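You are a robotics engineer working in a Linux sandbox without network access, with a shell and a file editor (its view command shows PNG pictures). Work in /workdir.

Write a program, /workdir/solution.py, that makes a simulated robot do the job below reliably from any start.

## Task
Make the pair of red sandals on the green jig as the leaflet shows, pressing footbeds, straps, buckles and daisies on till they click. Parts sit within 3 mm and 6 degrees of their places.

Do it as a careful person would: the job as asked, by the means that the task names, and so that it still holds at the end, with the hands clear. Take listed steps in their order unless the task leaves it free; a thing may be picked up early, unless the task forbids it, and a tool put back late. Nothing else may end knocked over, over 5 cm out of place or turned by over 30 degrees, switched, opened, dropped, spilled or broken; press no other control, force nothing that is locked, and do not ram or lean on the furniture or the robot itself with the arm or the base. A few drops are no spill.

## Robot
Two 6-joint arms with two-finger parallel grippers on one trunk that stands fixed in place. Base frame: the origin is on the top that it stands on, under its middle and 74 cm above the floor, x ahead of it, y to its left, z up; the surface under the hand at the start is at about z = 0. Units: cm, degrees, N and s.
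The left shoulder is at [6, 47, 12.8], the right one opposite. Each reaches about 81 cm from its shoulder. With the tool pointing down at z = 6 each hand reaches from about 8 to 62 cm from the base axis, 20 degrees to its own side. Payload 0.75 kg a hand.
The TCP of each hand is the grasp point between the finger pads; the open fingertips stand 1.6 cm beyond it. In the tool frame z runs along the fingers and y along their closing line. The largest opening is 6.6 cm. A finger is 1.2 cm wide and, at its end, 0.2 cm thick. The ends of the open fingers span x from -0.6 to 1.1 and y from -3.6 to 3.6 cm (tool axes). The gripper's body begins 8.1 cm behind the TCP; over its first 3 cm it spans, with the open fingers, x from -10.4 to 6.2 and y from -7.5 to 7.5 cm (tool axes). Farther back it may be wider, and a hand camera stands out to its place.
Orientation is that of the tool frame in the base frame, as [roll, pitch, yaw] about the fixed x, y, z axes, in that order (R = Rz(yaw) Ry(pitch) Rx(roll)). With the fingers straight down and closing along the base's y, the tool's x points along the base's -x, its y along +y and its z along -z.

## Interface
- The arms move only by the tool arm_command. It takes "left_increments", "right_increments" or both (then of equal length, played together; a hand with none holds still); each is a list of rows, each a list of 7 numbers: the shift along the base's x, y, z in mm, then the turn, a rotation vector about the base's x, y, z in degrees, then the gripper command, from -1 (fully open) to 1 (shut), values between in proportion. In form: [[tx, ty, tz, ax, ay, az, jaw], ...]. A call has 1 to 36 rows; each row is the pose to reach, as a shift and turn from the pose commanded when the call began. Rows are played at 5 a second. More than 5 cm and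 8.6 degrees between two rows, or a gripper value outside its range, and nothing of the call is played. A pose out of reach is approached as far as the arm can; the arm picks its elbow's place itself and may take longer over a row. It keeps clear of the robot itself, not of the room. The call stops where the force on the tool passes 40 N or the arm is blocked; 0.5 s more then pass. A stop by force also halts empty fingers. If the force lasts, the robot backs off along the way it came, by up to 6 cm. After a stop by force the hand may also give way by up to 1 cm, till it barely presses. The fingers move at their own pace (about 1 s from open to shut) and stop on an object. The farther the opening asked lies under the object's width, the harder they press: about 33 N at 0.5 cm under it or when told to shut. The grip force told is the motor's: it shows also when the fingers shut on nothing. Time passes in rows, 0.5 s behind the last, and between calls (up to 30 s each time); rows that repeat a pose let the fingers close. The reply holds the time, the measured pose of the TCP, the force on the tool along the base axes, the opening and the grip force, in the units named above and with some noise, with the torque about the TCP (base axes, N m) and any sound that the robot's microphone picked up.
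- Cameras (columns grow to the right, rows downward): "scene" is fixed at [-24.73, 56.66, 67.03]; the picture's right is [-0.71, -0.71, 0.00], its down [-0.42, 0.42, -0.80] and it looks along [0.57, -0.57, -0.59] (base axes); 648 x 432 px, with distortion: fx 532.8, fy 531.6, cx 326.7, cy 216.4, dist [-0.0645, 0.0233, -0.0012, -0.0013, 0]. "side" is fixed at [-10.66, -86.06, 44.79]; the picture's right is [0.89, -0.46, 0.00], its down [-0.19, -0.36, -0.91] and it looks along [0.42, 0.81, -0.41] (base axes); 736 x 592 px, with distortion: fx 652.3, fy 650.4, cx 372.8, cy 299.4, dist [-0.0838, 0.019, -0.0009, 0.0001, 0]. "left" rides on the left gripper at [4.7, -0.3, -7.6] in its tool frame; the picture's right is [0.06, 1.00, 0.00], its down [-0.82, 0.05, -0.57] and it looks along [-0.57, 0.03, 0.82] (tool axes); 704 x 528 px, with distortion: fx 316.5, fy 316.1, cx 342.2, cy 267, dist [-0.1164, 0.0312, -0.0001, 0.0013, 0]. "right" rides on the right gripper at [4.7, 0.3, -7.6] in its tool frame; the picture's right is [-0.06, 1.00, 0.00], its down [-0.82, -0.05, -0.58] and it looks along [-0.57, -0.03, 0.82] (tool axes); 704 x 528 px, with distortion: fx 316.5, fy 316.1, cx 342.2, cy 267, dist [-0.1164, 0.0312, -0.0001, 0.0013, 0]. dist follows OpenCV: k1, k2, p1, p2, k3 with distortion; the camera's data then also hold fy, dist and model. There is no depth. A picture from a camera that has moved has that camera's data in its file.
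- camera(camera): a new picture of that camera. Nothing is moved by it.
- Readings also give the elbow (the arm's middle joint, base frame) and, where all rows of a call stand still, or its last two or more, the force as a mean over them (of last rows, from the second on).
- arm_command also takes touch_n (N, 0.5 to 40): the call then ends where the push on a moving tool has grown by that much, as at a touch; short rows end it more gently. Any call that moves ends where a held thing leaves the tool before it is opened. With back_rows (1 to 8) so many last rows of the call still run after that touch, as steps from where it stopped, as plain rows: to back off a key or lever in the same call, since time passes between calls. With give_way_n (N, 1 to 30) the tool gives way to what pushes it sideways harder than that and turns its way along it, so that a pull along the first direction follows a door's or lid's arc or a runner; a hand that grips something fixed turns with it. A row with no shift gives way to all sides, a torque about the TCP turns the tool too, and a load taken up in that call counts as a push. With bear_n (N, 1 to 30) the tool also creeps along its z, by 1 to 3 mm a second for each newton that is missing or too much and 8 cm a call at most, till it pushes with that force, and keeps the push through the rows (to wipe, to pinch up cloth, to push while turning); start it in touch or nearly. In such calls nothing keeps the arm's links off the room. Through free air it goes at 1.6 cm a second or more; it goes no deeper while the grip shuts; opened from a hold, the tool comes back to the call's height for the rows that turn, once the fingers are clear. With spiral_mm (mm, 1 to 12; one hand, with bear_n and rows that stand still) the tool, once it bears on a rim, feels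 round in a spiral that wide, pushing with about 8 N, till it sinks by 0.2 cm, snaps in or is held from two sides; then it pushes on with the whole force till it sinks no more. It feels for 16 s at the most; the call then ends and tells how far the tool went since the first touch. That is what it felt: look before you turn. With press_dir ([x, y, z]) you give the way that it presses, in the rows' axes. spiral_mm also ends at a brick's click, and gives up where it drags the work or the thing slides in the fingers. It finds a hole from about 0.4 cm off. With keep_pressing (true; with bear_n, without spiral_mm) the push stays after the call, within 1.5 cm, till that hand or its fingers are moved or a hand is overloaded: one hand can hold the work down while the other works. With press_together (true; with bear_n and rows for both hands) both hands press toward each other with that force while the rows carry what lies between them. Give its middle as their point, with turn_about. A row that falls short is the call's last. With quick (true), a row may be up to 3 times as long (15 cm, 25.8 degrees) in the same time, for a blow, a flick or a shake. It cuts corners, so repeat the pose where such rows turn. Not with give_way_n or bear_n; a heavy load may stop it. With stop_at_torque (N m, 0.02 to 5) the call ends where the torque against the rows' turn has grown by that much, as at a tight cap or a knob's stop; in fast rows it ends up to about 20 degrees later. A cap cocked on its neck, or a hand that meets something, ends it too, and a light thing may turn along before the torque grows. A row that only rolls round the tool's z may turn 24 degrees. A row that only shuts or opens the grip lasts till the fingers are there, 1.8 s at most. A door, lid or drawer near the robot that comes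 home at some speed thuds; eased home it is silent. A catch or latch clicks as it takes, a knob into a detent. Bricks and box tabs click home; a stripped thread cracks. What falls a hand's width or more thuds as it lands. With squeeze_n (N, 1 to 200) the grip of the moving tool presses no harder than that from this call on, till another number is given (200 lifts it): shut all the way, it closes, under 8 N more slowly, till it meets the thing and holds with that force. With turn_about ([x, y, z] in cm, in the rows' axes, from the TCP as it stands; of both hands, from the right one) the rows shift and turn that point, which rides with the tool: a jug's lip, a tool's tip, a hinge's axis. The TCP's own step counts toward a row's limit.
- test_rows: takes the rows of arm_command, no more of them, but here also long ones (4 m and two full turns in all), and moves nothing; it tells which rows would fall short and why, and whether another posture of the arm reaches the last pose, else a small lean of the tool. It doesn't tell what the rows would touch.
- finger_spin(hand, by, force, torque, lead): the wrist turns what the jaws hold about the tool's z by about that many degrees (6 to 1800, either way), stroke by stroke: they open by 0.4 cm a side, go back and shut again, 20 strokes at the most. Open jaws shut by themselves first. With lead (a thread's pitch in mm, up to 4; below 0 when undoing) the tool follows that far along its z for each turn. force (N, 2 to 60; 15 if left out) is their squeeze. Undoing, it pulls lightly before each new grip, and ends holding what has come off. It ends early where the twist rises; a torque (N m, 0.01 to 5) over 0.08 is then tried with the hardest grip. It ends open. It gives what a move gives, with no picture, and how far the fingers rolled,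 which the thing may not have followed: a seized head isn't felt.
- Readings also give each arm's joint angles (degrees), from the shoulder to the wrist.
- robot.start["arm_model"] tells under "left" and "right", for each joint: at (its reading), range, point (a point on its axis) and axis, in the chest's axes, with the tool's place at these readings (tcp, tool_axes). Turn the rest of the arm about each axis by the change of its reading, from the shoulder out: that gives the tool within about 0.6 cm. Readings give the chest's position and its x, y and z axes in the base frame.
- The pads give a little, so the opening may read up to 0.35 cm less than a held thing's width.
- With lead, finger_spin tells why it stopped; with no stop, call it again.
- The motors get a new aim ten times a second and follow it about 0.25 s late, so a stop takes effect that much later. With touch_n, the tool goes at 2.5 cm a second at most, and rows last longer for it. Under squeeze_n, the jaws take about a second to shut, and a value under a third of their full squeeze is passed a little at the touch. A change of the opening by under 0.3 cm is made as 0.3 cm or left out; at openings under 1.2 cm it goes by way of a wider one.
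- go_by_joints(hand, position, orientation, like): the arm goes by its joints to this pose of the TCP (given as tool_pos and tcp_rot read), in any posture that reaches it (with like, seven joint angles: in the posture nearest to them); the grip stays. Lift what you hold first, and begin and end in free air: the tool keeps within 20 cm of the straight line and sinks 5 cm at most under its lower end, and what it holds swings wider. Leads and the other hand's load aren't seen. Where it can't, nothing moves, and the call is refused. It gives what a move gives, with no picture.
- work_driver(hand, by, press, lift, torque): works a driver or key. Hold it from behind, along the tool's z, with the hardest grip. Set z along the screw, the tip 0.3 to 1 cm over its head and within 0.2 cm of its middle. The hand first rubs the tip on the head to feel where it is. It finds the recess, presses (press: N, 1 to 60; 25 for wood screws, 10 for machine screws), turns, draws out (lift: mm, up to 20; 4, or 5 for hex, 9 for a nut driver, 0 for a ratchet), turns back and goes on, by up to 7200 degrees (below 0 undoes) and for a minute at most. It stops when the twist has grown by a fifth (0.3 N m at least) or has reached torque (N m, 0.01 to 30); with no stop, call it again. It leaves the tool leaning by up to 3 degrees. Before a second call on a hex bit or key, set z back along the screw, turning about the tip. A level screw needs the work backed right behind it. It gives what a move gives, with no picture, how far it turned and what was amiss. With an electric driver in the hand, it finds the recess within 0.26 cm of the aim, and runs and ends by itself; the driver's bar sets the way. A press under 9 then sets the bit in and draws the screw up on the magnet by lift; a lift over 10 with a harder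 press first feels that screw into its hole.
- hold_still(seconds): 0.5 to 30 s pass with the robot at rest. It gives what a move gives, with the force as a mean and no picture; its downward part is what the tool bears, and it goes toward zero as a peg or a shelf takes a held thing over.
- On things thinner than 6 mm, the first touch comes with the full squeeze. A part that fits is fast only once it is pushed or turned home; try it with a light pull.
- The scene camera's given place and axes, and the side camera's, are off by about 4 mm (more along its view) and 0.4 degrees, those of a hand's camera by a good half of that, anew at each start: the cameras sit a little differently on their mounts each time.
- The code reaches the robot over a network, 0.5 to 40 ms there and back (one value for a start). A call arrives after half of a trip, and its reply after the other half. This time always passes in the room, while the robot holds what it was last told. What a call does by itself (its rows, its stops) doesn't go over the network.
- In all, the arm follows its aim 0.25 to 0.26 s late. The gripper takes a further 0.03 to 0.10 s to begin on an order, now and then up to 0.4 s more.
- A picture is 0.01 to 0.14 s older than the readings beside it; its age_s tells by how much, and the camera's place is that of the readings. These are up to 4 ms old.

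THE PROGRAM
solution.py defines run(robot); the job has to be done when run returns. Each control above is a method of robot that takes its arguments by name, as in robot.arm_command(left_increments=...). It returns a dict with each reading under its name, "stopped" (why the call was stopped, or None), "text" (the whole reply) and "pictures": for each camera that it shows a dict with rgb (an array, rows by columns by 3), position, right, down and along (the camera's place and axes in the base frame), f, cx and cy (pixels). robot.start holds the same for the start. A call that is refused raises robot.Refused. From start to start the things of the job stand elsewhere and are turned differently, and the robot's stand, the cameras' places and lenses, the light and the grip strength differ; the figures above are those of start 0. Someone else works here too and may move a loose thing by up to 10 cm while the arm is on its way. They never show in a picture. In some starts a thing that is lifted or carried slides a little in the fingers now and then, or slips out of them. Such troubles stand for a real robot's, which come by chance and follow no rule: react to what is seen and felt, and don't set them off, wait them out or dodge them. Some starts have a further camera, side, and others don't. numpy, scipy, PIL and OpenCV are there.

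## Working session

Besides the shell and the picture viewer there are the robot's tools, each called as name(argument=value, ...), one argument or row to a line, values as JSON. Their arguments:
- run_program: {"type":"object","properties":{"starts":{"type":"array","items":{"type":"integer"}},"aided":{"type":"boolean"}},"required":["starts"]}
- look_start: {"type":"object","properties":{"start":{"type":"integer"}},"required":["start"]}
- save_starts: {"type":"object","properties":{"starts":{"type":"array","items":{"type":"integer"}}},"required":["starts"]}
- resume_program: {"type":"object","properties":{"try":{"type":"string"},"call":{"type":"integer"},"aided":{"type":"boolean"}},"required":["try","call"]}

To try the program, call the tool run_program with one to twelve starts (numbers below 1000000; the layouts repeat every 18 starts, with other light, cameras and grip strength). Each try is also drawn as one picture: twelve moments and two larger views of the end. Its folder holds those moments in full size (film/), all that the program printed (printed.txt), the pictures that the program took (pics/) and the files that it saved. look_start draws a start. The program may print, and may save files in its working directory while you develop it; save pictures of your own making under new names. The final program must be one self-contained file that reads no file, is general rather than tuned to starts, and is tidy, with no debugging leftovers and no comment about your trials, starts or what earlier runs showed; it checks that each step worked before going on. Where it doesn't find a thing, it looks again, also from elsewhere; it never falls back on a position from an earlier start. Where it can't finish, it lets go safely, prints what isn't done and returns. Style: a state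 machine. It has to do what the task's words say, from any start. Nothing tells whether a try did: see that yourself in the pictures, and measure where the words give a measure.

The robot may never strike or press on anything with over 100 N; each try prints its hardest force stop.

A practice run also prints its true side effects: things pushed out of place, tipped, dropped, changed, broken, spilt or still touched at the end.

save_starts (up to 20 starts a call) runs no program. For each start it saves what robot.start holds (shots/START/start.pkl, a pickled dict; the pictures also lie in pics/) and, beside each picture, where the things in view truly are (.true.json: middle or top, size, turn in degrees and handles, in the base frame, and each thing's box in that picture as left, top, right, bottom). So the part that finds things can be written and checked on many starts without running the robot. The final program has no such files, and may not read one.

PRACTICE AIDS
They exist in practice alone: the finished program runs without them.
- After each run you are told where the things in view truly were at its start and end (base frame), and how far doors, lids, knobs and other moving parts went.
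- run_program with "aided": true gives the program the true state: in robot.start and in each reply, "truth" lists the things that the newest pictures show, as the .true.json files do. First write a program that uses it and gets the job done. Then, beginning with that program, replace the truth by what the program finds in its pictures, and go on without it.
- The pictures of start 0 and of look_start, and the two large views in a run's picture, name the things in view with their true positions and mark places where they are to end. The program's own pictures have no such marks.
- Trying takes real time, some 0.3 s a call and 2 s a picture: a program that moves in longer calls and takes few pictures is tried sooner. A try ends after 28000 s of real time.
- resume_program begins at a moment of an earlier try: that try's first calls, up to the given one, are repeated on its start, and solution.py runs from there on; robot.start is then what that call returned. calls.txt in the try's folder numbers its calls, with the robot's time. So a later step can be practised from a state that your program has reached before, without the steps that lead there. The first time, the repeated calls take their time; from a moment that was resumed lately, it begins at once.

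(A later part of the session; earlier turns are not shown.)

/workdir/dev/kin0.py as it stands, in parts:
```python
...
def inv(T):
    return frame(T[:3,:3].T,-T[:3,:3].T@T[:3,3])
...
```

View /workdir/tmp/a.png

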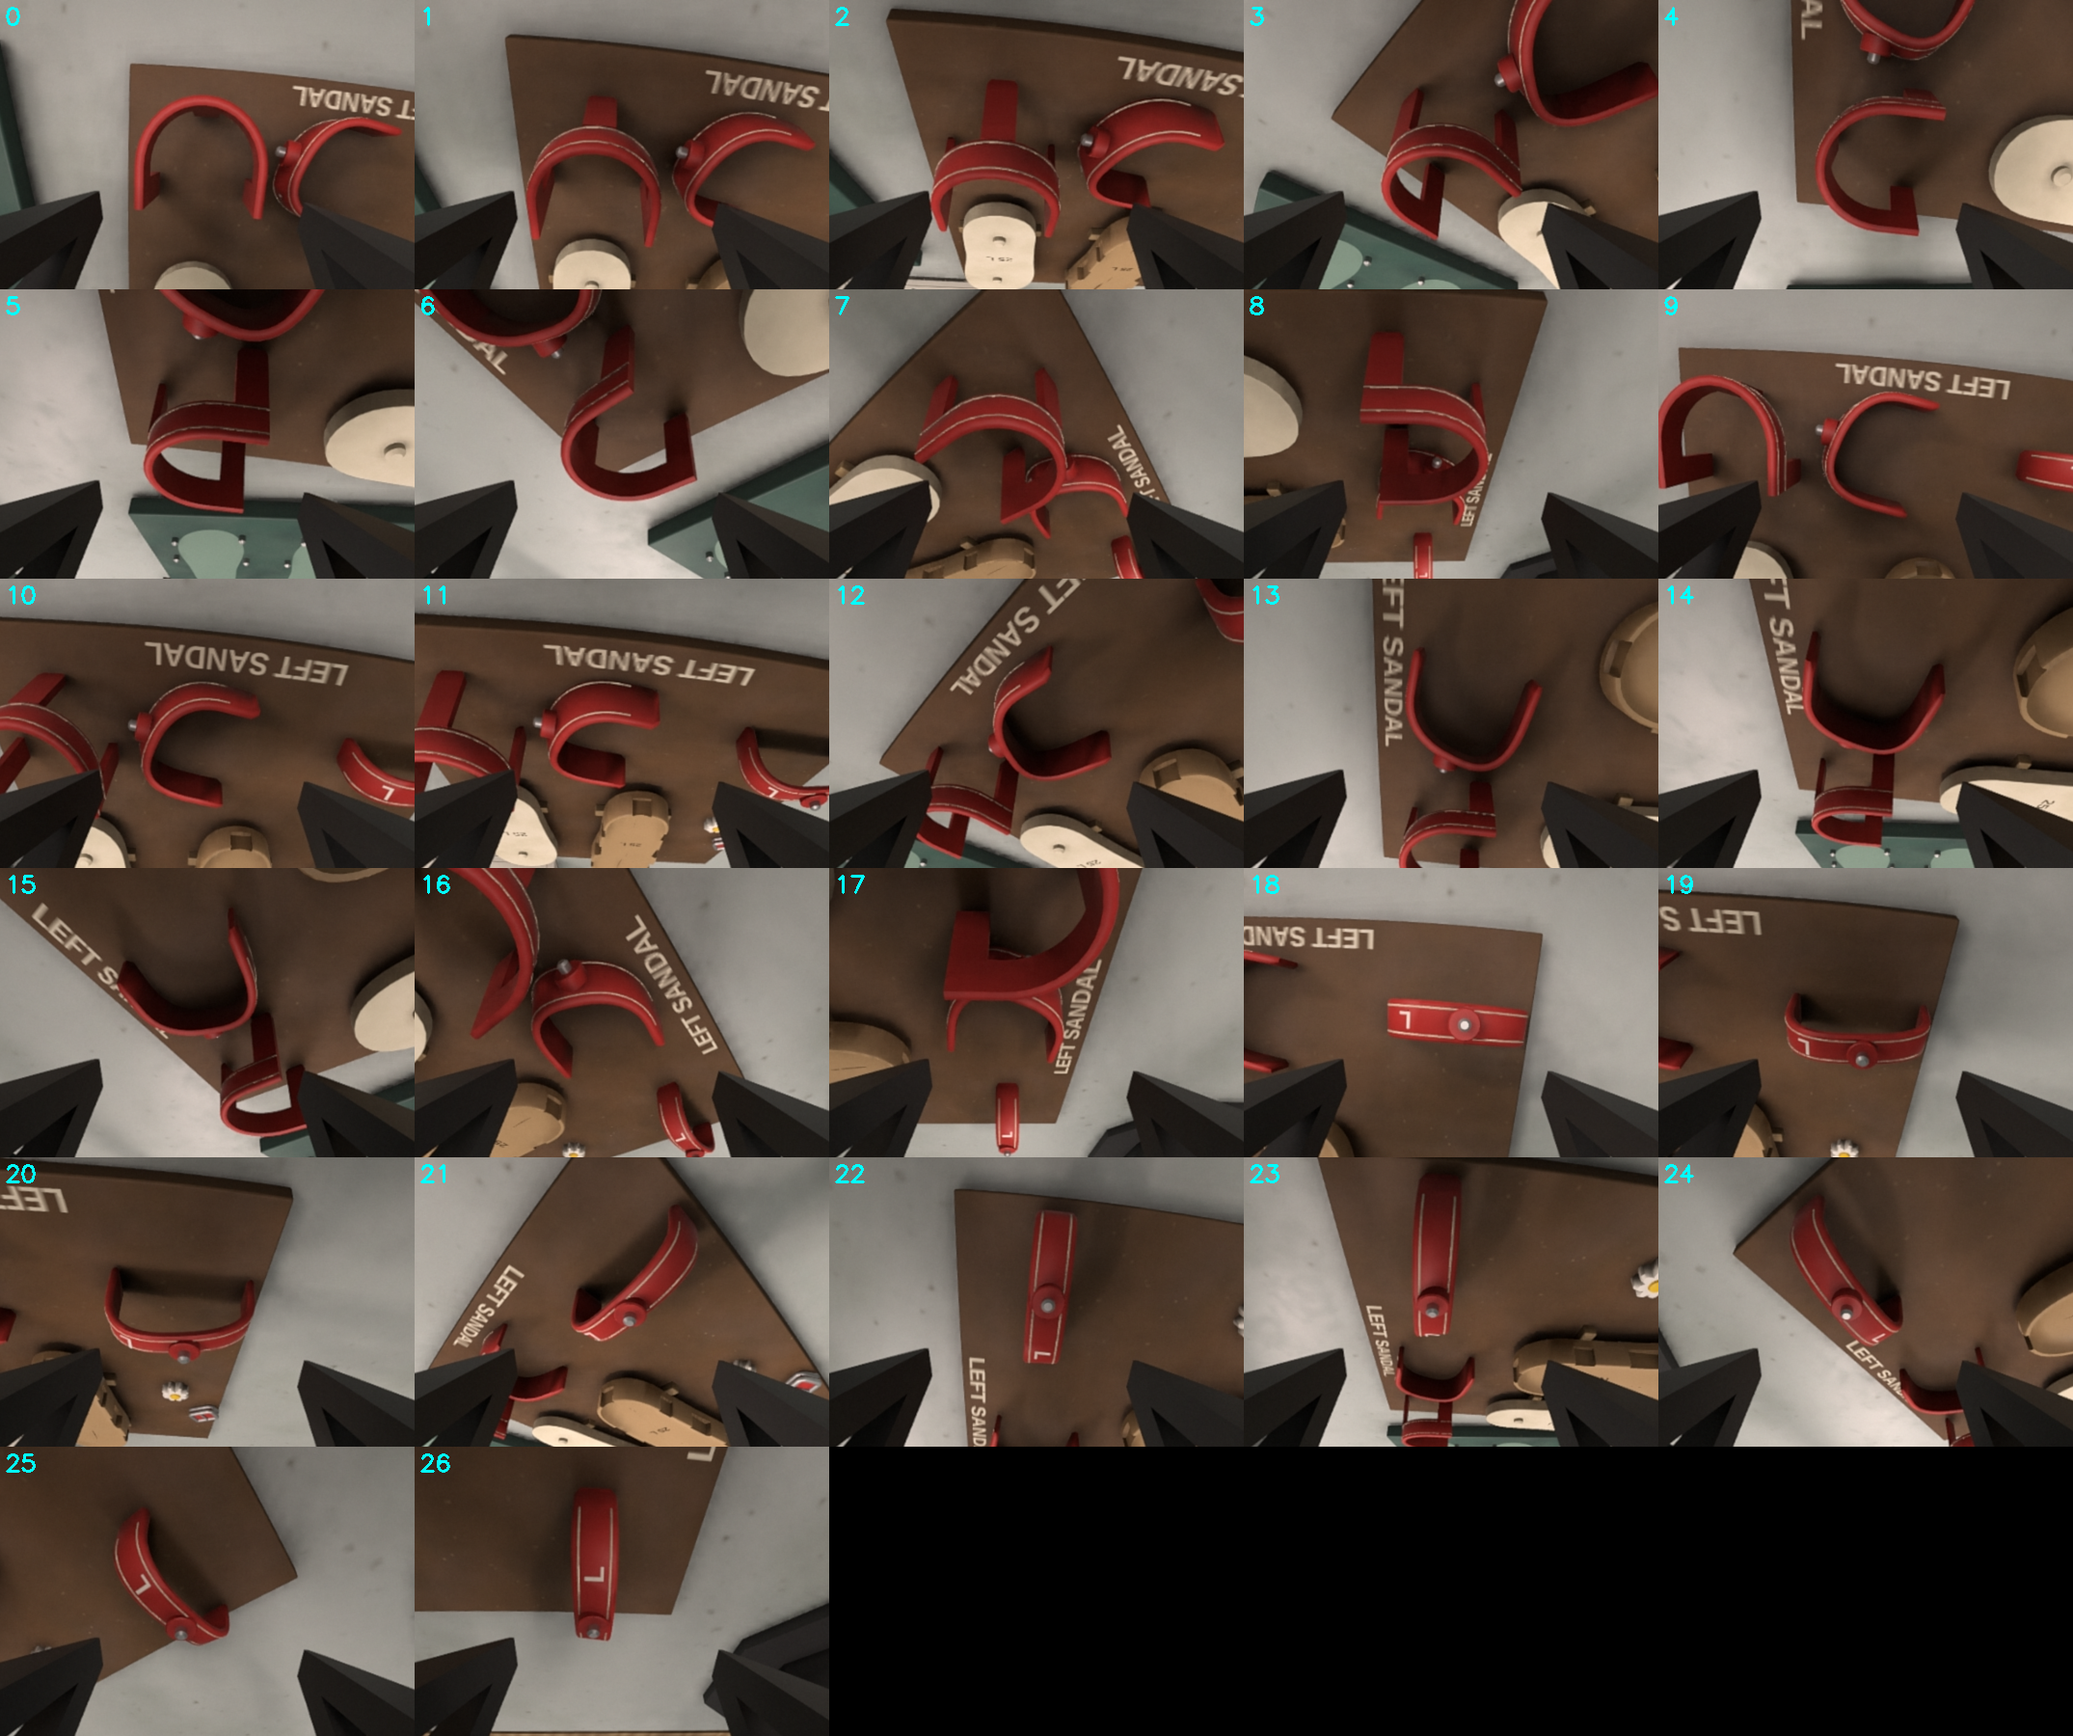

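View /workdir/tmp/b.png

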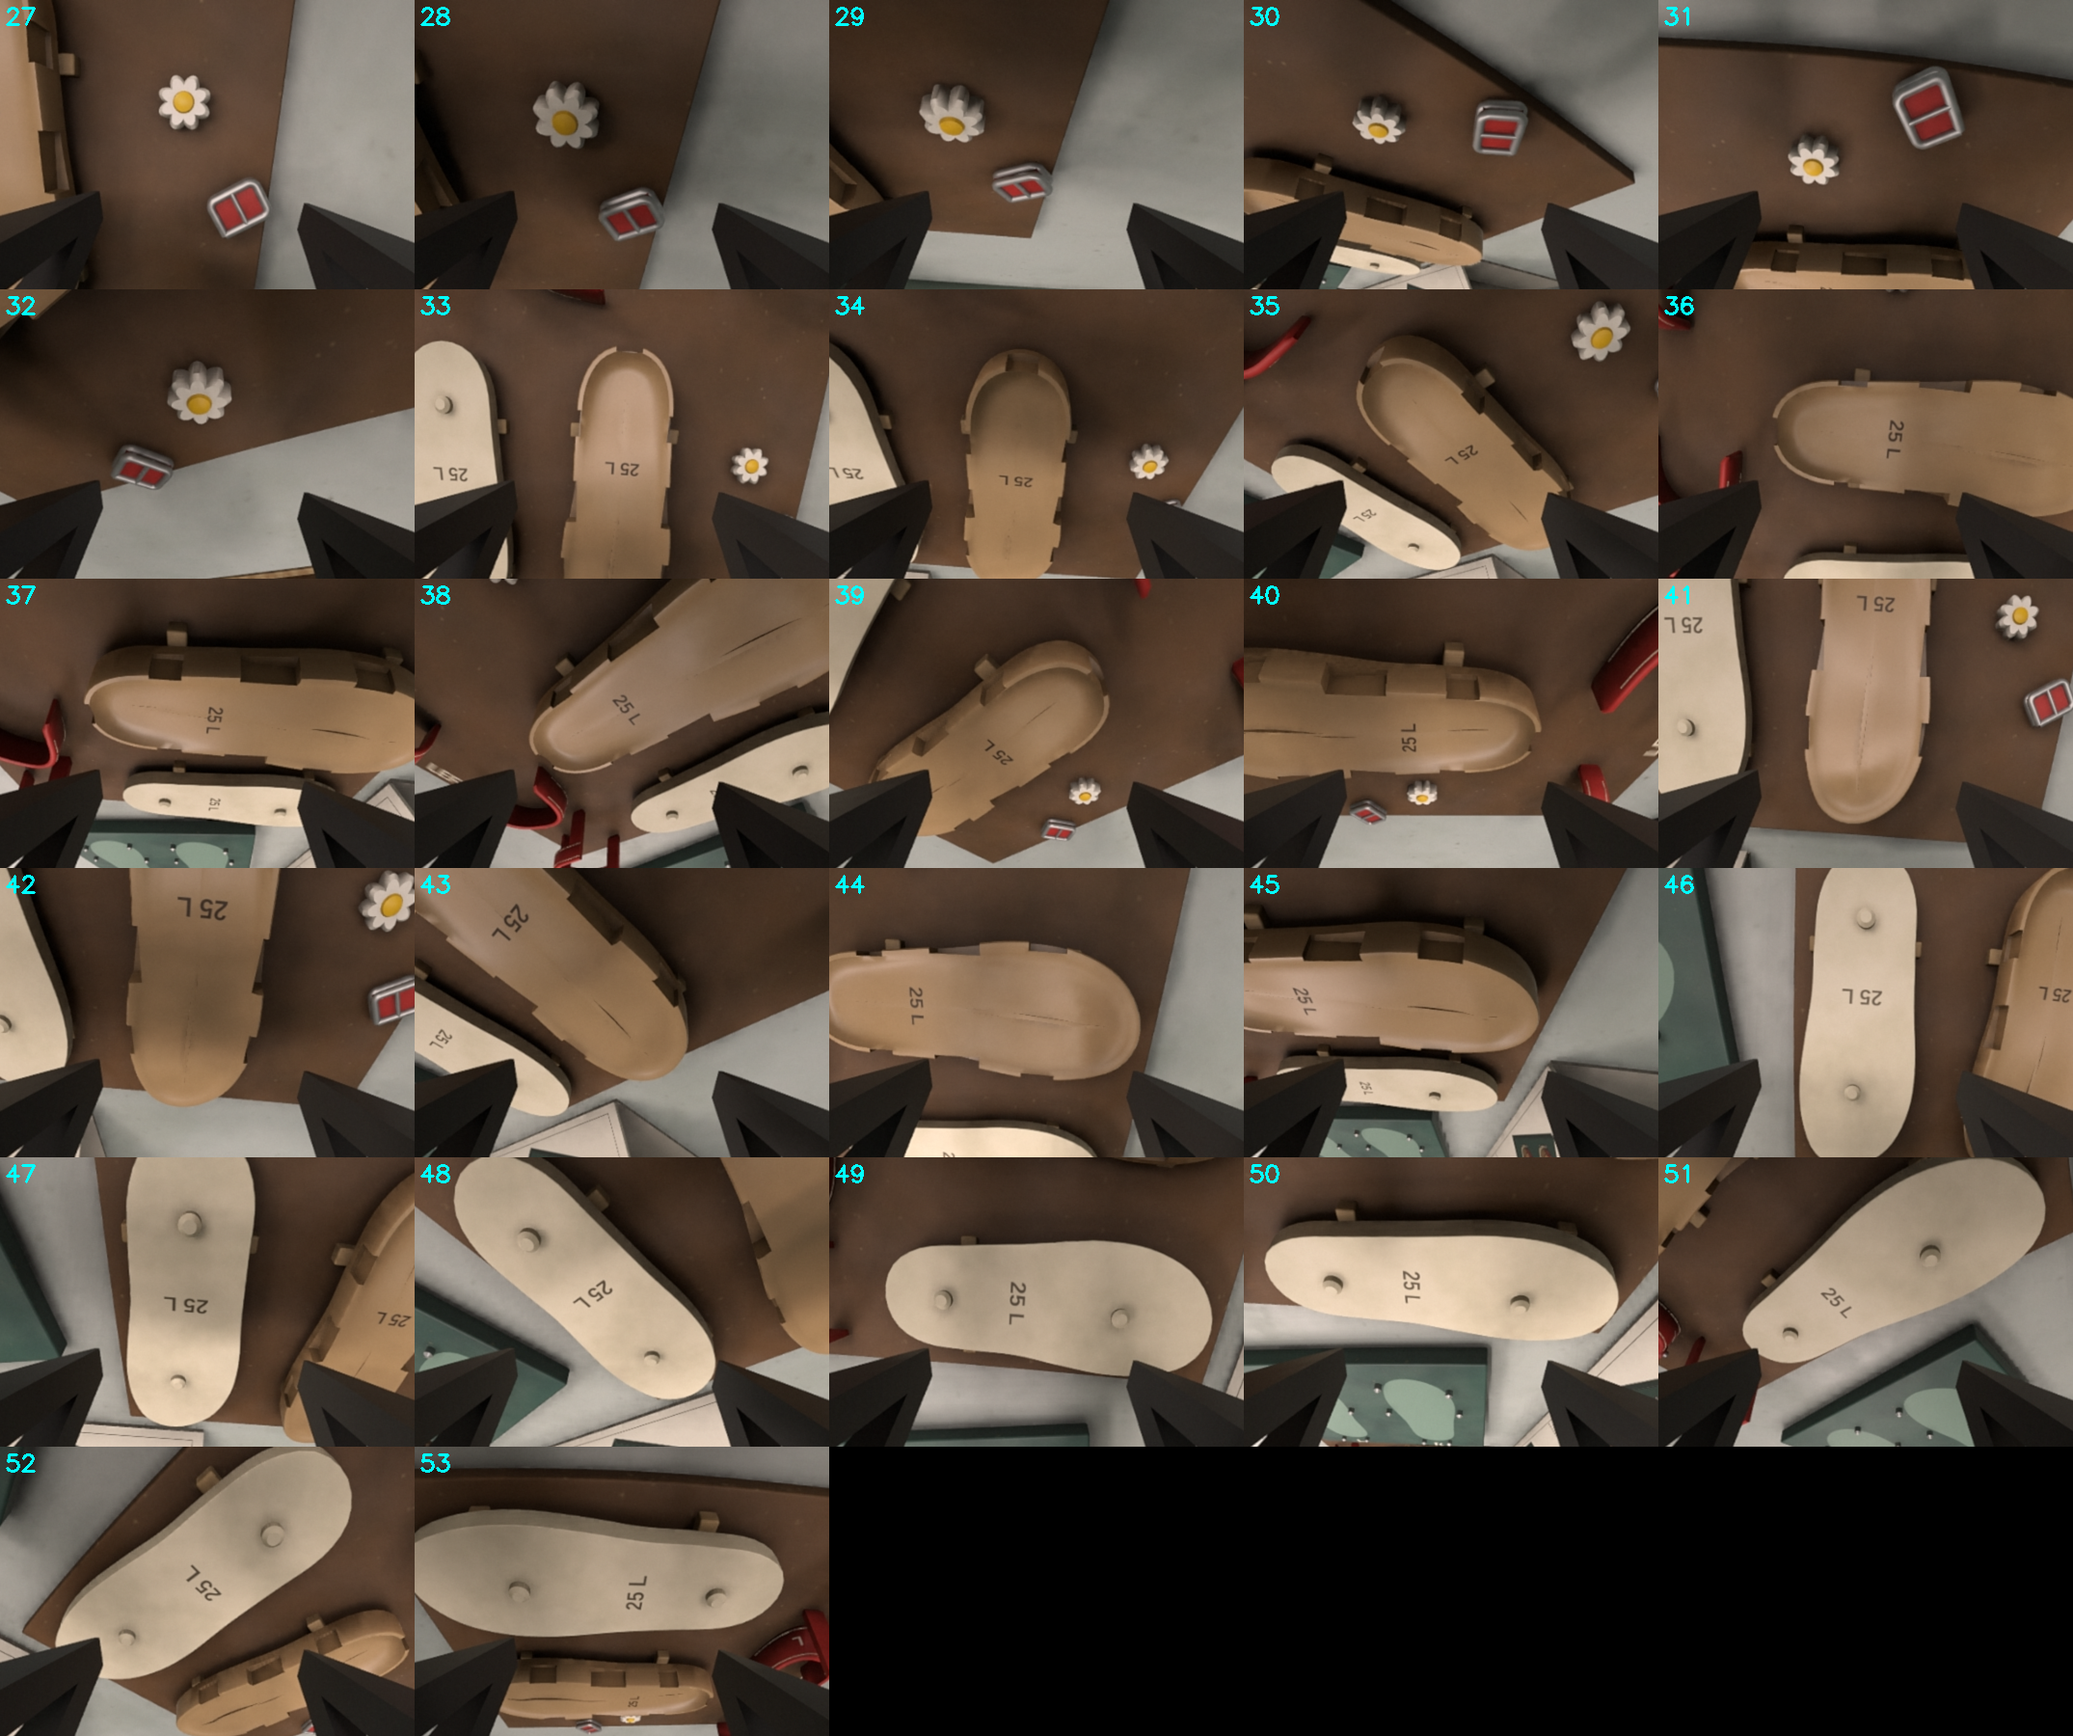

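View /workdir/tmp/c.png

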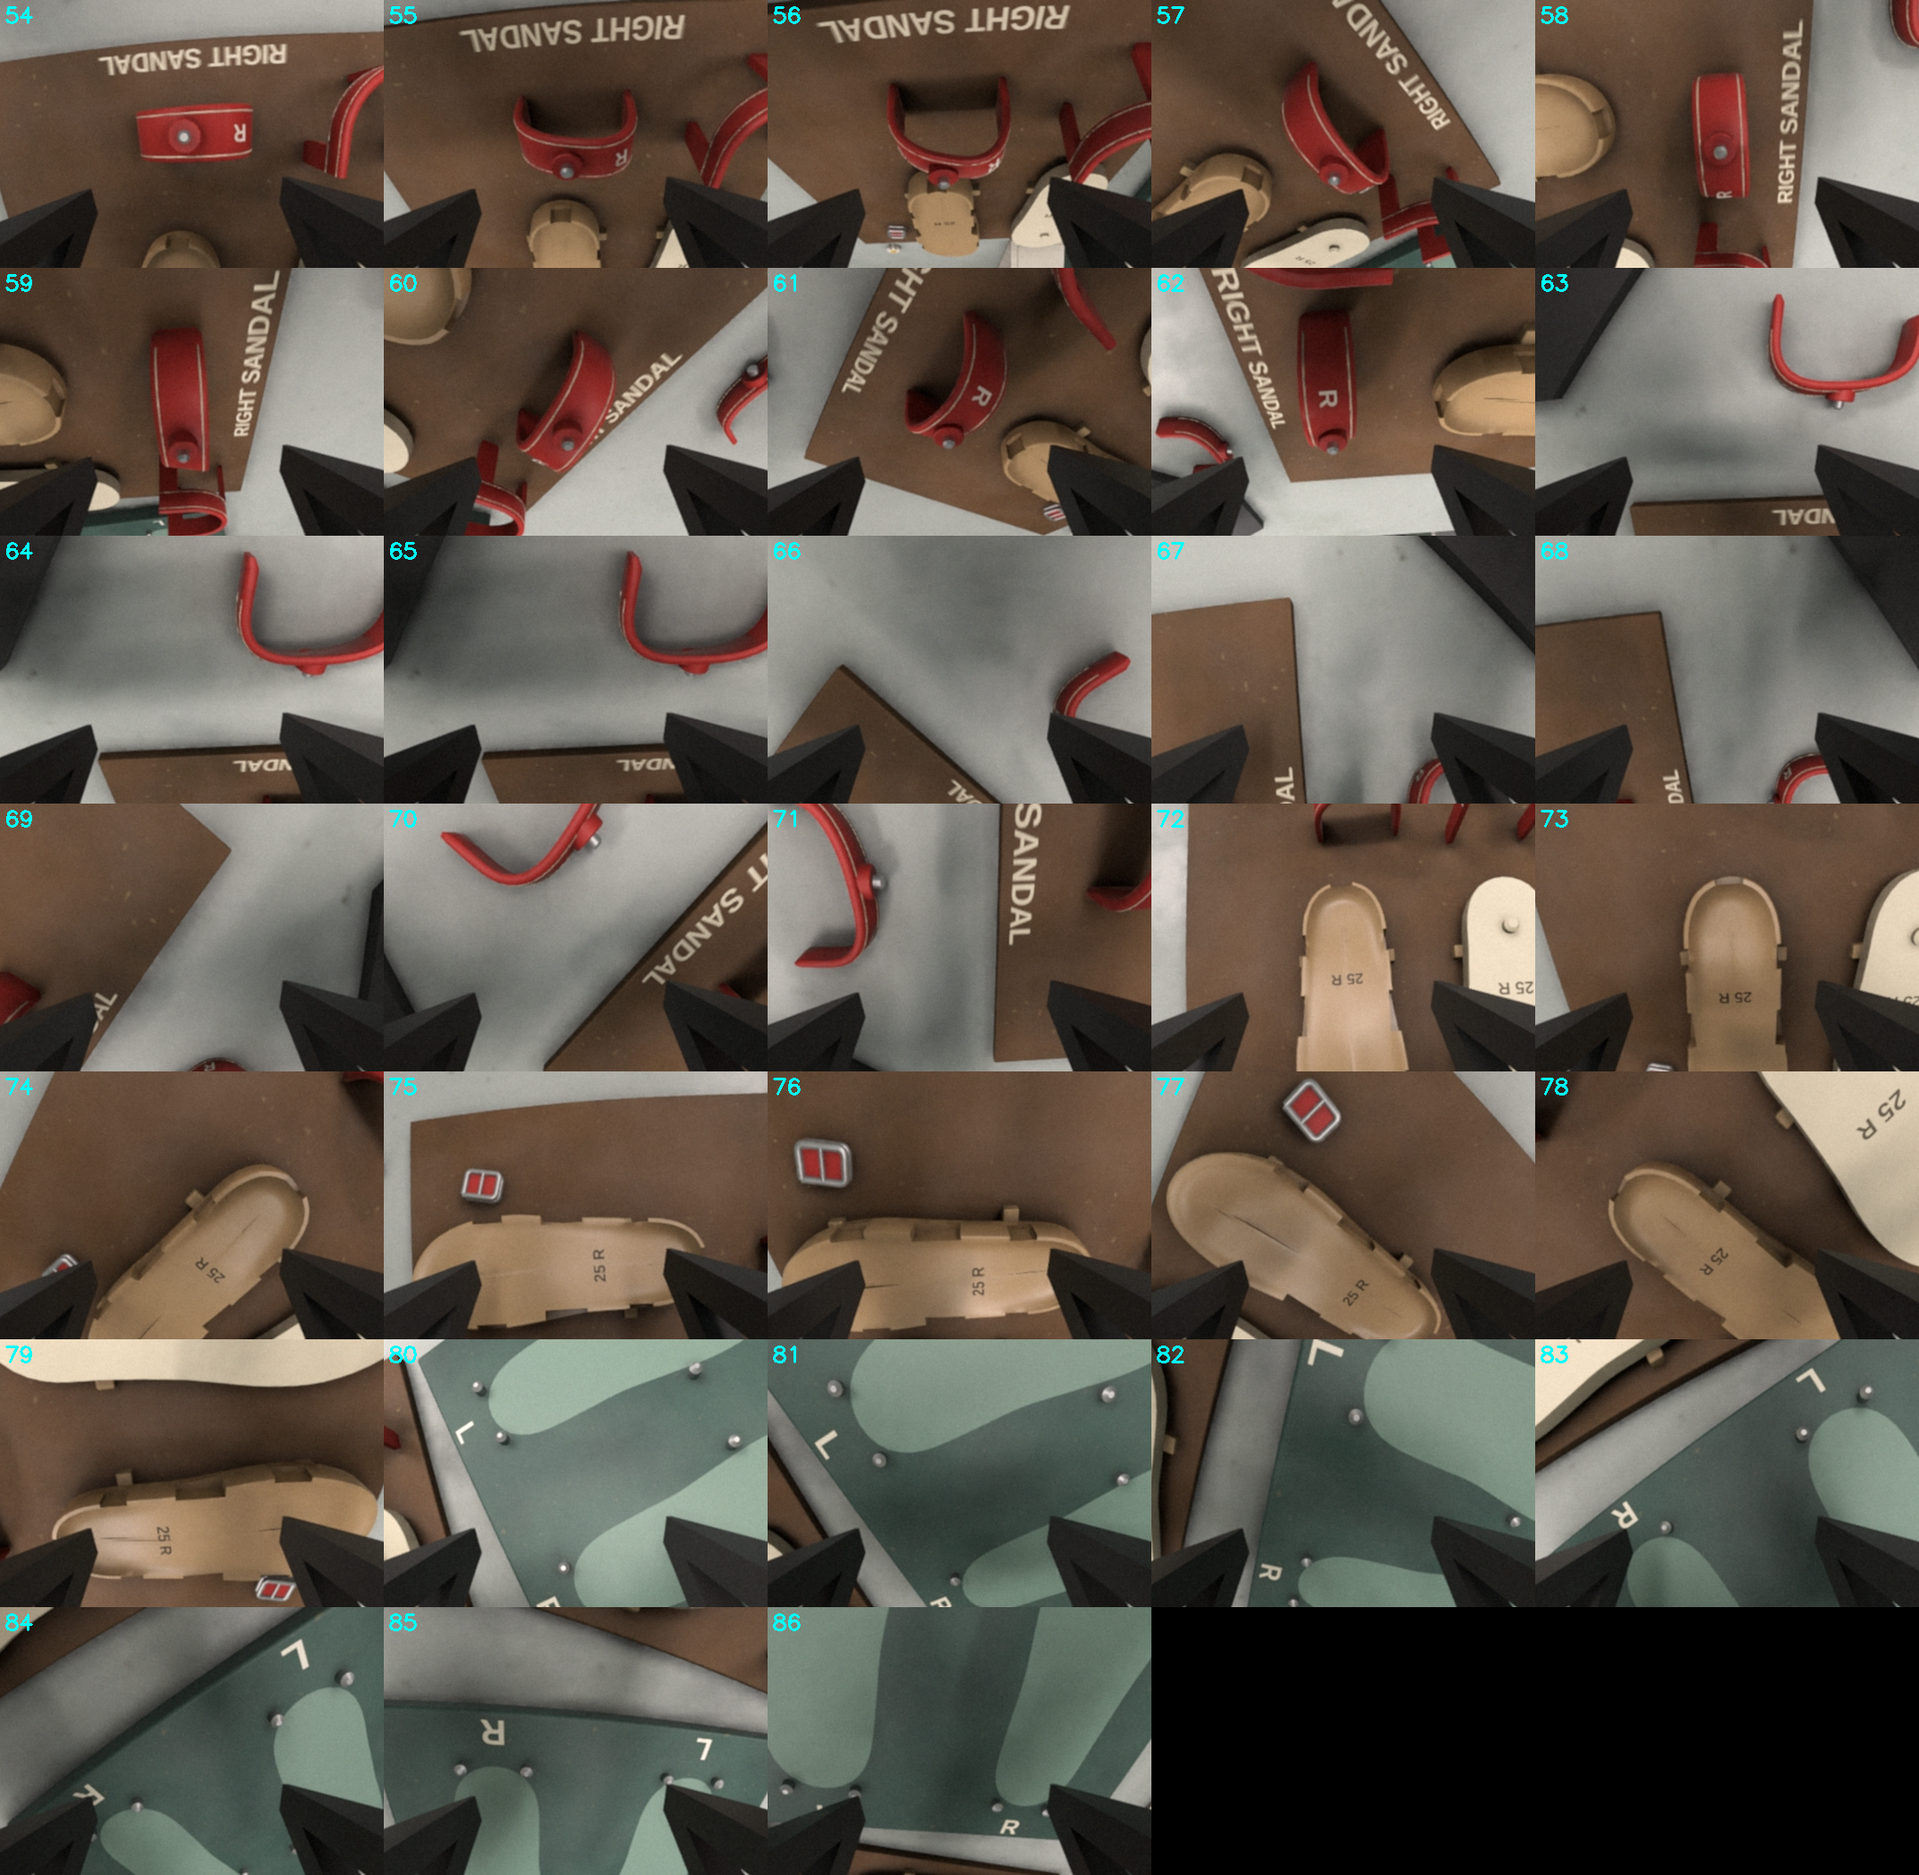

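```bash
cd /workdir
cat > dev/mesh.py <<'EOF'
from vis0 import *
from scipy.interpolate import CubicSpline
def closed_curve(pts,n):
    pts=np.asarray(pts,float);k=len(pts)
    return CubicSpline(np.arange(k+1),np.vstack([pts,pts[:1]]),bc_type='periodic')(np.arange(n)*k/n)
def ear_clip(poly):
    idx=list(range(len(poly)));out=[]
    cr=lambda a,b:a[...,0]*b[...,1]-a[...,1]*b[...,0]
    while len(idx)>3:
        P=poly[idx];A=np.roll(P,1,0);C=np.roll(P,-1,0)
        for k in np.argsort(np.linalg.norm(A-C,axis=1)):
            a,b,c=A[k],P[k],C[k]
            if cr(b-a,c-b)>1e-9 and not((cr(b-a,P-a)>1e-9)&(cr(c-b,P-b)>1e-9)&(cr(a-c,P-c)>1e-9)).any(): break
        out.append([idx[k-1],idx[k],idx[(k+1)%len(idx)]]);idx.pop(k)
    return np.array(out+[idx])
def loft(rings,cap=None):
    """closed solid through rings (k,n,3), counter-clockwise seen from the last ring"""
    rings=np.asarray(rings,float);k,n=rings.shape[:2]
    i,j=np.meshgrid(np.arange(k-1),np.arange(n),indexing='ij');a=(i*n+j).ravel();b=(i*n+(j+1)%n).ravel()
    if cap is None: cap=np.array([[0,m,m+1] for m in range(1,n-1)])
    F=np.vstack([np.c_[a,b,b+n],np.c_[a,b+n,a+n],cap[:,::-1],cap+(k-1)*n])
    return rings.reshape(-1,3),F
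def lift(xy,z): return np.c_[xy,np.broadcast_to(z,len(xy))]
def turned(centre,profile,n=12):
    a=np.arange(n)*2*np.pi/n
    return loft([np.c_[centre[0]+r*np.cos(a),centre[1]+r*np.sin(a),np.full(n,z)] for r,z in profile])
def rounded(hx,hy,r,n=3):
    a=np.linspace(0,np.pi/2,n)
    return np.vstack([np.c_[sx*(hx-r)+r*np.cos(a+k*np.pi/2),sy*(hy-r)+r*np.sin(a+k*np.pi/2)] for k,(sx,sy) in enumerate(((1,1),(-1,1),(-1,-1),(1,-1)))])
def normals2(poly):
    t=np.roll(poly,-1,0)-np.roll(poly,1,0);t/=np.linalg.norm(t,axis=1)[:,None];return np.c_[t[:,1],-t[:,0]]
class Shape:
    """solids: list of (V,F,colour); paints: list of (loop, inner colour) lying face up"""
    def __init__(s,solids,paints=(),like=None):
        s.V=np.vstack([v for v,_,_ in solids]+[p for p,_ in paints])
        if like is not None:
            for k in('F','E','EF','colour','PE','pcolour','sharp'): setattr(s,k,getattr(like,k))
            s.norm();return
        at=np.cumsum([0]+[len(v) for v,_,_ in solids]+[len(p) for p,_ in paints])
        s.F=np.vstack([f+at[i] for i,(_,f,_) in enumerate(solids)])
        s.colour=np.concatenate([[c]*len(f) for _,f,c in solids])
        H=s.F[:,[0,1,1,2,2,0]].reshape(-1,2);face=np.repeat(np.arange(len(s.F)),3)
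        o=np.lexsort((H.max(1),H.min(1)))
        s.E=H[o[::2]];s.EF=np.c_[face[o[::2]],face[o[1::2]]]
        s.norm()
        n1,n2=s.N[s.EF[:,0]],s.N[s.EF[:,1]]
        s.sharp=((n1*n2).sum(1)<.6)&((np.cross(n1,n2)*(s.V[s.E[:,1]]-s.V[s.E[:,0]])).sum(1)>0)
        s.PE=np.vstack([np.zeros((0,2),int)]+[np.c_[np.arange(len(p)),np.roll(np.arange(len(p)),-1)]+at[len(solids)+i] for i,(p,_) in enumerate(paints)])
        s.pcolour=np.concatenate([np.zeros(0,int)]+[[c]*len(p) for p,c in paints]).astype(int)
    def norm(s):
        T=s.V[s.F];N=np.cross(T[:,1]-T[:,0],T[:,2]-T[:,0]);s.N=N/(np.linalg.norm(N,axis=1)[:,None]+1e-12)
    def mirrored(s):
        import copy
        m=copy.copy(s);m.V=s.V*[-1,1,1];m.F=s.F[:,::-1];m.E=s.E[:,::-1];m.PE=s.PE[:,::-1];m.norm();return m
RED,TAN,CREAM,GREEN,MINT,BROWN,WHITE,STEEL,YELLOW,BLACK=range(10)
def apply(T,P): return P@T[:3,:3].T+T[:3,3]
class Screen:
    """front faces of bodies as a camera sees them, for ray tests"""
    def __init__(s,view,bodies):
        s.view=view;s.items=[]
        for k,(shape,T) in enumerate(bodies):
            M=inv(view.T)@T;C=apply(M,shape.V);eye=inv(M)[:3,3]
            facing=((eye-shape.V[shape.F[:,0]])*shape.N).sum(1)>0
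            tri=C[shape.F[facing]]
            W=np.cross(tri[:,[2,0,1]],tri[:,[1,2,0]]);vol=-(W[:,0]*tri[:,0]).sum(1)
            z=np.maximum(C[:,2:],.5);uv=C[:,:2]/z
            s.items.append((C,facing,W.astype(np.float32),vol,shape.colour[facing],uv.min(0),uv.max(0)))
    def cast(s,uv):
        v=s.view;xy=(uv-[v.cx,v.cy])/v.f
        depth=np.full(len(uv),1e3);who=np.full(len(uv),-1);col=np.full(len(uv),-1)
        for k,(C,_,W,vol,colour,lo,hi) in enumerate(s.items):
            sel=np.flatnonzero(((xy>=lo)&(xy<=hi)).all(1))
            if not len(sel) or not len(W): continue
            d=np.c_[xy[sel],np.ones(len(sel))].astype(np.float32)
            a,b,c=d@W[:,0].T,d@W[:,1].T,d@W[:,2].T
            i,j=np.nonzero(np.minimum(np.minimum(a,b),c)>=0)
            z=vol[j]/(a[i,j]+b[i,j]+c[i,j]+1e-12)
            o=np.argsort(-z);i,j,z=sel[i[o]],j[o],z[o];near=(z<depth[i])&(z>0)
            depth[i[near]]=z[near];who[i[near]]=k;col[i[near]]=colour[j[near]]
        return depth,who,col
OUTLINE,CREASE,PAINT=range(3)
def edge_samples(scr,k,shape,step=4.,creases=False):
    v=scr.view;C,facing=scr.items[k][:2]
    f1,f2=facing[shape.EF[:,0]],facing[shape.EF[:,1]]
    groups=[(shape.E[f1&~f2],shape.colour[shape.EF[f1&~f2,0]],OUTLINE),(shape.E[f2&~f1][:,::-1],shape.colour[shape.EF[f2&~f1,0]],OUTLINE),(shape.PE,shape.pcolour,PAINT)]
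    if creases: m=f1&f2&shape.sharp;groups.append((shape.E[m],shape.colour[shape.EF[m,0]],CREASE))
    E=np.vstack([g[0] for g in groups]);col=np.concatenate([g[1] for g in groups]);kind=np.concatenate([np.full(len(g[0]),g[2]) for g in groups])
    A,B=C[E[:,0]],C[E[:,1]]
    length=np.linalg.norm(np.cross(A,B),axis=1)/np.maximum((np.linalg.norm(A,axis=1)*np.linalg.norm(B,axis=1)),1)*v.f
    cum=np.r_[0,np.cumsum(length)];at=np.arange(step/2,cum[-1],step)
    i=np.searchsorted(cum,at,'right')-1;t=(at-cum[i])/length[i]
    P=A[i]+(B[i]-A[i])*t[:,None];n=np.cross(B[i],A[i])[:,:2]*-1;n/=np.linalg.norm(n,axis=1)[:,None]+1e-12
    uv=P[:,:2]/np.maximum(P[:,2:],1e-3)*v.f+[v.cx,v.cy]
    ok=(P[:,2]>2)&(uv[:,0]>4)&(uv[:,0]<v.w-5)&(uv[:,1]>4)&(uv[:,1]<v.h-5)
    i,t,P,n,uv=i[ok],t[ok],P[ok],n[ok],uv[ok]
    m=len(uv);depth,who,seen=scr.cast(np.vstack([uv+1.5*n,uv-.7*n]))
    kd=kind[i];z=P[:,2]
    ok=(who[m:]==k)&(depth[m:]>z-.45)&np.where(kd==OUTLINE,(depth[:m]>z-.1)|(seen[:m]!=col[i])&(depth[:m]>z-.3),depth[:m]>z-.45)
    same=(seen[:m]==col[i])&(kd==OUTLINE)
    if creases: kd=np.where(same&(depth[:m]>z+.25),CREASE,kd);ok&=~(same&(kd==OUTLINE))
    else: ok&=~same
    e=E[i[ok]];t=t[ok][:,None]
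    return dict(e=e,t=t,P=shape.V[e[:,0]]*(1-t)+shape.V[e[:,1]]*t,uv=uv[ok],n=n[ok],kind=kd[ok],col=col[i[ok]],behind=seen[:m][ok])
def soft(x,a,b): return np.clip((x-a)/(b-a),0,1)
def member(c,rgb):
    L=np.log(rgb+6);a=L[...,0]-L[...,1];b=L[...,2]-L[...,1];y=rgb.mean(-1)
    if c==RED: return soft(a+.6*b,.3,.6)
    if c in(TAN,BROWN): return soft(a-b,.22,.38)*soft(a+.6*b,.55,.3)
    if c==CREAM: return soft(a-b,.5,.36)*soft(a,-.16,-.08)*soft(y,35,55)
    if c==GREEN: return soft(a,-.1,-.2)
    if c==MINT: return soft(a,-.04,-.12)*soft(y,50,70)
    if c in(WHITE,STEEL): return soft(np.abs(a-b),.38,.22)*soft(a,.4,.25)*soft(y,30,50)
    if c==YELLOW: return soft(-b,.5,.8)*soft(y,60,90)
    if c==BLACK: return soft(y,75,55)*soft(np.abs(a-b),.35,.25)
def search(v,S,L,mask=None):
    if not hasattr(v,'sm'): v.sm=cv2.GaussianBlur(v.img,(0,0),.6)
    uv,n=S['uv'],S['n'];N=len(uv)
    if N==0: S.update(off=np.zeros(0),w=np.zeros(0));return S
    s=np.arange(-L-3,L+4);t=np.c_[-n[:,1],n[:,0]]
    P=(uv[:,None,None]+s[None,None,:,None]*n[:,None,None]+np.array([-1.2,0,1.2])[None,:,None,None]*t[:,None,None]).astype(np.float32).reshape(N,-1,2)
    pr=cv2.remap(v.sm,P[...,0],P[...,1],cv2.INTER_LINEAR).reshape(N,3,-1,3).mean(1)
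    free=cv2.remap(v.free,P[:,len(s):2*len(s),0],P[:,len(s):2*len(s),1],cv2.INTER_NEAREST)
    G=pr[:,2:]-pr[:,:-2];mag=np.sqrt((G*G).sum(-1))/2
    rel=mag/(pr[:,1:-1].mean(-1)+25)
    M=np.zeros(pr.shape[:2])
    for c in np.unique(S['col']): M[S['col']==c]=member(c,pr[S['col']==c])
    pin,pout=M[:,1:-5],M[:,5:-1];m=mag[:,2:-2];m0,m1=mag[:,1:-3],mag[:,3:-1];dl=G[:,2:-2].sum(-1)
    kd=S['kind'][:,None];col=S['col'][:,None]
    fit=np.where(kd==CREASE,pin*pout*.7,np.where(kd==PAINT,pin*(dl<0),pin*(1-pout)))
    alike=(kd==OUTLINE)&((col==TAN)|(col==CREAM)|(col==WHITE)|(col==STEEL))
    fit=np.where(alike,np.maximum(fit,pin*np.where(dl<0,.7,.3)),fit)
    score=fit*soft(rel[:,2:-2],.02,.12)*(m>=m0)*(m>m1)*(free[:,3:-3]>0)
    off=s[3:-3][None]+.5*(m0-m1)/np.minimum(m0-2*m+m1,-1e-6)
    k=(score*np.exp(-.5*(s[3:-3]/L*1.3)**2)).argmax(1);r=np.arange(N)
    S['off']=np.clip(off[r,k],-L-1,L+1);S['w']=score[r,k];S['free']=free[:,L+3]>0
    return S
def draw(v,im,S,scale=1,box=(0,0)):
    for uv,n,o,w in zip(S['uv'],S['n'],S['off'],S['w']):
        p=((uv-box+.5)*scale-.5)*16;q=((uv+o*n-box+.5)*scale-.5)*16
        if w>.15: cv2.line(im,tuple(p.astype(int)),tuple(q.astype(int)),(0,255,255),1,cv2.LINE_AA,4)
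        cv2.circle(im,tuple(p.astype(int)),14,(0,255,0) if w>.15 else (255,0,255),-1,cv2.LINE_AA,4)
EOF
cat > dev/shp.py <<'EOF'
from mesh import *
import json,os
def px(u,v): return [(u-960)*.025-12+5.5,11.5-v*.025-.325]
P0=dict(
 sole=np.array([px(*p) for p in [(1221,780),(1285,757),(1317,680),(1322,570),(1327,480),(1343,370),(1347,270),(1320,160),(1245,114),(1160,152),(1107,240),(1096,340),(1106,450),(1116,560),(1124,680),(1155,755)]]).ravel(),
 jig=np.array([2.0,5.5,.325]), pins=np.array([px(*p) for p in[(1290,777),(1365,367),(1341,148),(1102,187),(1077,367),(1155,777)]]).ravel(), pin=np.array([.28,.3,.1]),
 out=np.array([1.0,0.,0.,0.,-5.2,0.,3.6,.4]),
 fb=np.array([.1,.6,1.7,1.5,1.35,1.3,1.3,1.35,0.]),
 notch=np.array([.75,-7.75, -5.3,-3.8,2.05,-2.05, -1.3,1.1,2.2,-2.4, 3.0,4.8,2.65,-2.75]),
 heel=np.array([2.4,1.0, 2.4,-.0,1.7,-1.55,.9,-1.95,-2.05, .15,3.1,.1, .65,.65,.15,.3]),
 instep=np.array([2.55,1.3, 2.5,2.3,2.1,3.5,1.2,4.25,4.45, .15,.12, .3,.07,.15, -.4,.65,4.85,.25]),
 toe=np.array([3.05,1.2, 3.0,1.9,2.6,2.8,1.4,3.35,3.5, .15,.12, .3,.07,.15, -.15,.65,3.85,.25]),
 buckle=np.array([1.2,.95,.45,.8,.12]), daisy=np.array([1.0,.68,.7,.42,.9]))
def load():
    P={k:v.copy() for k,v in P0.items()}
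    if os.path.exists('/workdir/dev/P.json'):
        for k,v in json.load(open('/workdir/dev/P.json')).items():
            if k in P and len(v)==len(P[k]): P[k]=np.array(v)
    return P
def store(P): json.dump({k:[round(float(x),4) for x in v] for k,v in P.items()},open('/workdir/dev/P.json','w'))
def sole(P,n=64): return closed_curve(P['sole'].reshape(-1,2),n)
def jig(P,like=None):
    h,dx,dy=P['jig'];o=sole(P)+[-dx,dy];r,hc,rt=P['pin']
    S=[(*loft([lift(rounded(11.5,10.75,.1,2),z) for z in(0,h)]),GREEN)]
    for c in P['pins'].reshape(-1,2)+[-dx,dy]:
        for m in(1,-1): S.append((*turned(c*[m,1],[(r,h-.1),(r,h+hc),(rt,2.5)],8),STEEL))
    return Shape(S,[(lift(o,h),MINT),(lift((o*[-1,1])[::-1],h),MINT)],like)
def board(P=None,like=None): return Shape([(*loft([lift(rounded(12.5,14,.02,2),z) for z in(0,.8)]),BROWN)],(),like)
def outsole(P,like=None):
    h,i0,i1,x1,y1,x2,y2,r=P['out'];o=sole(P);n=normals2(o)
    S=[(*loft([lift(o-i0*n,0),lift(o-i1*n,h)],None if like else ear_clip(o)),CREAM)]
    for c in((x1,y1),(x2,y2)): S.append((*turned(c,[(r,h-.1),(r,1.4),(r-.08,1.5)]),CREAM))
    return Shape(S,(),like)
def footbed(P,like=None):
    ins,floor=P['fb'][:2];o=sole(P,256);n=normals2(o);o=o-ins*n;N=P['notch']
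    top=CubicSpline([-8.3,-5.5,-2.5,1,4.5,8.3],P['fb'][2:8])
    i0=o[:,1].argmin();o=np.roll(o,-i0,0);i1=o[:,1].argmax()
    right,left=o[:i1+1],np.vstack([o[i1:],o[:1]])[::-1]
    def side(c,ys): return np.c_[np.interp(ys,c[:,1],c[:,0]),ys]
    def arc(c,y0,y1,k):
        d=np.r_[0,np.cumsum(np.linalg.norm(np.diff(c,axis=0),axis=1))];t=np.linspace(*np.interp([y0,y1],c[:,1],d),k)
        return np.c_[np.interp(t,d,c[:,0]),np.interp(t,d,c[:,1])]
    halves=[]
    for c,col in((right,2),(left,3)):
        near=c[:25];y0=np.interp(N[0],np.abs(near[:,0]),near[:,1]);pts=[[np.sign(N[col+2])*N[0],N[1]]];
        for k,cnt in zip((2,6,10),(7,3,3)):
            pts+=list(arc(c,y0,N[k],cnt))+[[N[k+col],N[k]],[N[k+col],N[k+1]]];y0=N[k+1]
        pts+=list(arc(c,y0,c[-1,1],9));halves.append(np.array(pts))
    poly=np.vstack([halves[0],halves[1][-2::-1]]);low=o[::4]
    return Shape([(*loft([lift(low-P['fb'][8]*normals2(low),0),lift(low,floor)],None if like else ear_clip(low)),TAN),(*loft([lift(poly,floor),lift(poly,top(poly[:,1]))],None if like else ear_clip(poly)),TAN)],(),like)
def band(path,sections):
    """path (k,2) in a plane; sections (k,n,2): offsets along the path's normal and across the plane -> rings (u,v,across)"""
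    t=np.gradient(path,axis=0);t/=np.linalg.norm(t,axis=1)[:,None];n=np.c_[t[:,1],-t[:,0]]
    return np.concatenate([path[:,None]+sections[...,:1]*n[:,None],sections[...,1:]],-1)
def bow(x,y0,ctrl,top,n=17):
    pts=np.vstack([[x,y0],np.reshape(ctrl,(-1,2)),[0,top]]);pts=np.vstack([pts,(pts*[-1,1])[-2::-1]])
    d=np.r_[0,np.cumsum(np.linalg.norm(np.diff(pts,axis=0),axis=1))];s=np.sign(top-y0)
    return CubicSpline(d,pts,bc_type=((1,[0,s]),(1,[0,-s])))(np.linspace(0,d[-1],n))
def arch(P,name,like=None):
    p=P[name];x,z0=p[:2];ht,r,tl,tt,tw,sx,br,bz,sr=p[9:];hw={'instep':1.1,'toe':.8}[name];H={'instep':5.3,'toe':4.3}[name]
    path=np.vstack([[x,0],[x,tl],bow(x,z0,p[2:8],p[8],21),[-x,tl],[-x,0]])
    sec=np.array([rounded(ht,hw,r,3)]*len(path));sec[[0,-1]]=rounded(ht,hw,r,3)*[(ht-tt)/ht,(hw-tw)/hw]
    R=band(path,sec)[...,[0,2,1]]
    return Shape([(*loft(R),RED),(*turned((sx,0),[(br,p[8]-.05),(br,bz)],14),RED),(*turned((sx,0),[(sr,bz-.1),(sr,H-.12),(sr-.1,H)],10),STEEL)],(),like)
def heel(P,like=None):
    p=P['heel'];x,y0=p[:2];ht,zb,r,wl,wb,tw,tl=p[9:]
    path=np.vstack([bow(x,y0,p[2:8],p[8],21)[::-1],[x,2.2]]);path=np.vstack([[-x,2.2],path])
    sec=np.array([rounded(ht,(4.6-zb)/2,r,3)+[0,(4.6+zb)/2]]*len(path))
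    S=[(*loft(band(path,sec)[:,::-1]),RED)]
    for c,h in(((x,2.2-wl),(ht,wl)),((-x,2.2-wl),(ht,wl)),((0,p[8]),(wb,ht))):
        o=rounded(*h,.03,2);k=np.array([1-tw/h[0],.5]) if h[0]>h[1] else np.array([.5,1-tw/h[1]])
        S.append((*loft([lift(o*k+c,0),lift(o+c,tl),lift(o+c,zb+.3)]),RED))
    return Shape(S,(),like)
def buckle(P,like=None):
    hx,hy,r,h,b=P['buckle']
    return Shape([(*loft([lift(rounded(hx-i,hy-i,r-i,4),z) for i,z in((b,0),(0,b),(0,h-b),(b,h))]),STEEL)],(),like)
def daisy(P,like=None):
    R,r,h,rc,H=P['daisy'];a=np.radians((np.arange(8)[:,None]*45+[-22.5,-12,-5,5,12]).ravel());rr=np.tile([r,R-.13,R-.01,R-.01,R-.13],8)
    o=np.c_[rr*np.cos(a),rr*np.sin(a)]
    return Shape([(*loft([lift(o,0),lift(o,h)],None if like else ear_clip(o)),WHITE),(*turned((0,0),[(rc,h-.05),(rc,h+.05),(rc*.6,H-.04),(.05,H)]),YELLOW)],(),like)
MAKE=dict(jig=jig,board=board,outsole=outsole,footbed=footbed,heel=heel,instep=lambda P,like=None:arch(P,'instep',like),toe=lambda P,like=None:arch(P,'toe',like),buckle=buckle,daisy=daisy)
if __name__=='__main__':
    P=load()
    for k,f in MAKE.items():
        s=f(P);T=s.V[s.F];print(k,len(s.F),'vol',((np.cross(T[:,0],T[:,1])*T[:,2]).sum()/6).round(2),s.V.min(0).round(2),s.V.max(0).round(2))
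EOF
cd dev; python3 shp.py
```

```text
jig 556 vol 990.29 [-11.5  -10.75   0.  ] [11.5  10.75  2.5 ]
board 28 vol 560.0 [-12.5 -14.    0. ] [12.5 14.   0.8]
outsole 388 vol 85.41 [-3.11 -8.32  0.  ] [3.2  8.33 1.5 ]
footbed 476 vol 107.05 [-3.01 -8.23  0.  ] [3.1  8.23 1.69]
heel 680 vol 8.87 [-2.56 -2.2   0.  ] [2.56 2.2  4.6 ]
instep 704 vol 8.24 [-2.7 -1.1  0. ] [2.7 1.1 5.3]
toe 704 vol 5.74 [-3.2 -0.8  0. ] [3.2 0.8 4.3]
buckle 124 vol 3.38 [-1.2  -0.95  0.  ] [1.2  0.95 0.8 ]
daisy 248 vol 1.76 [-0.99 -0.99  0.  ] [0.99 0.99 0.9 ]
```

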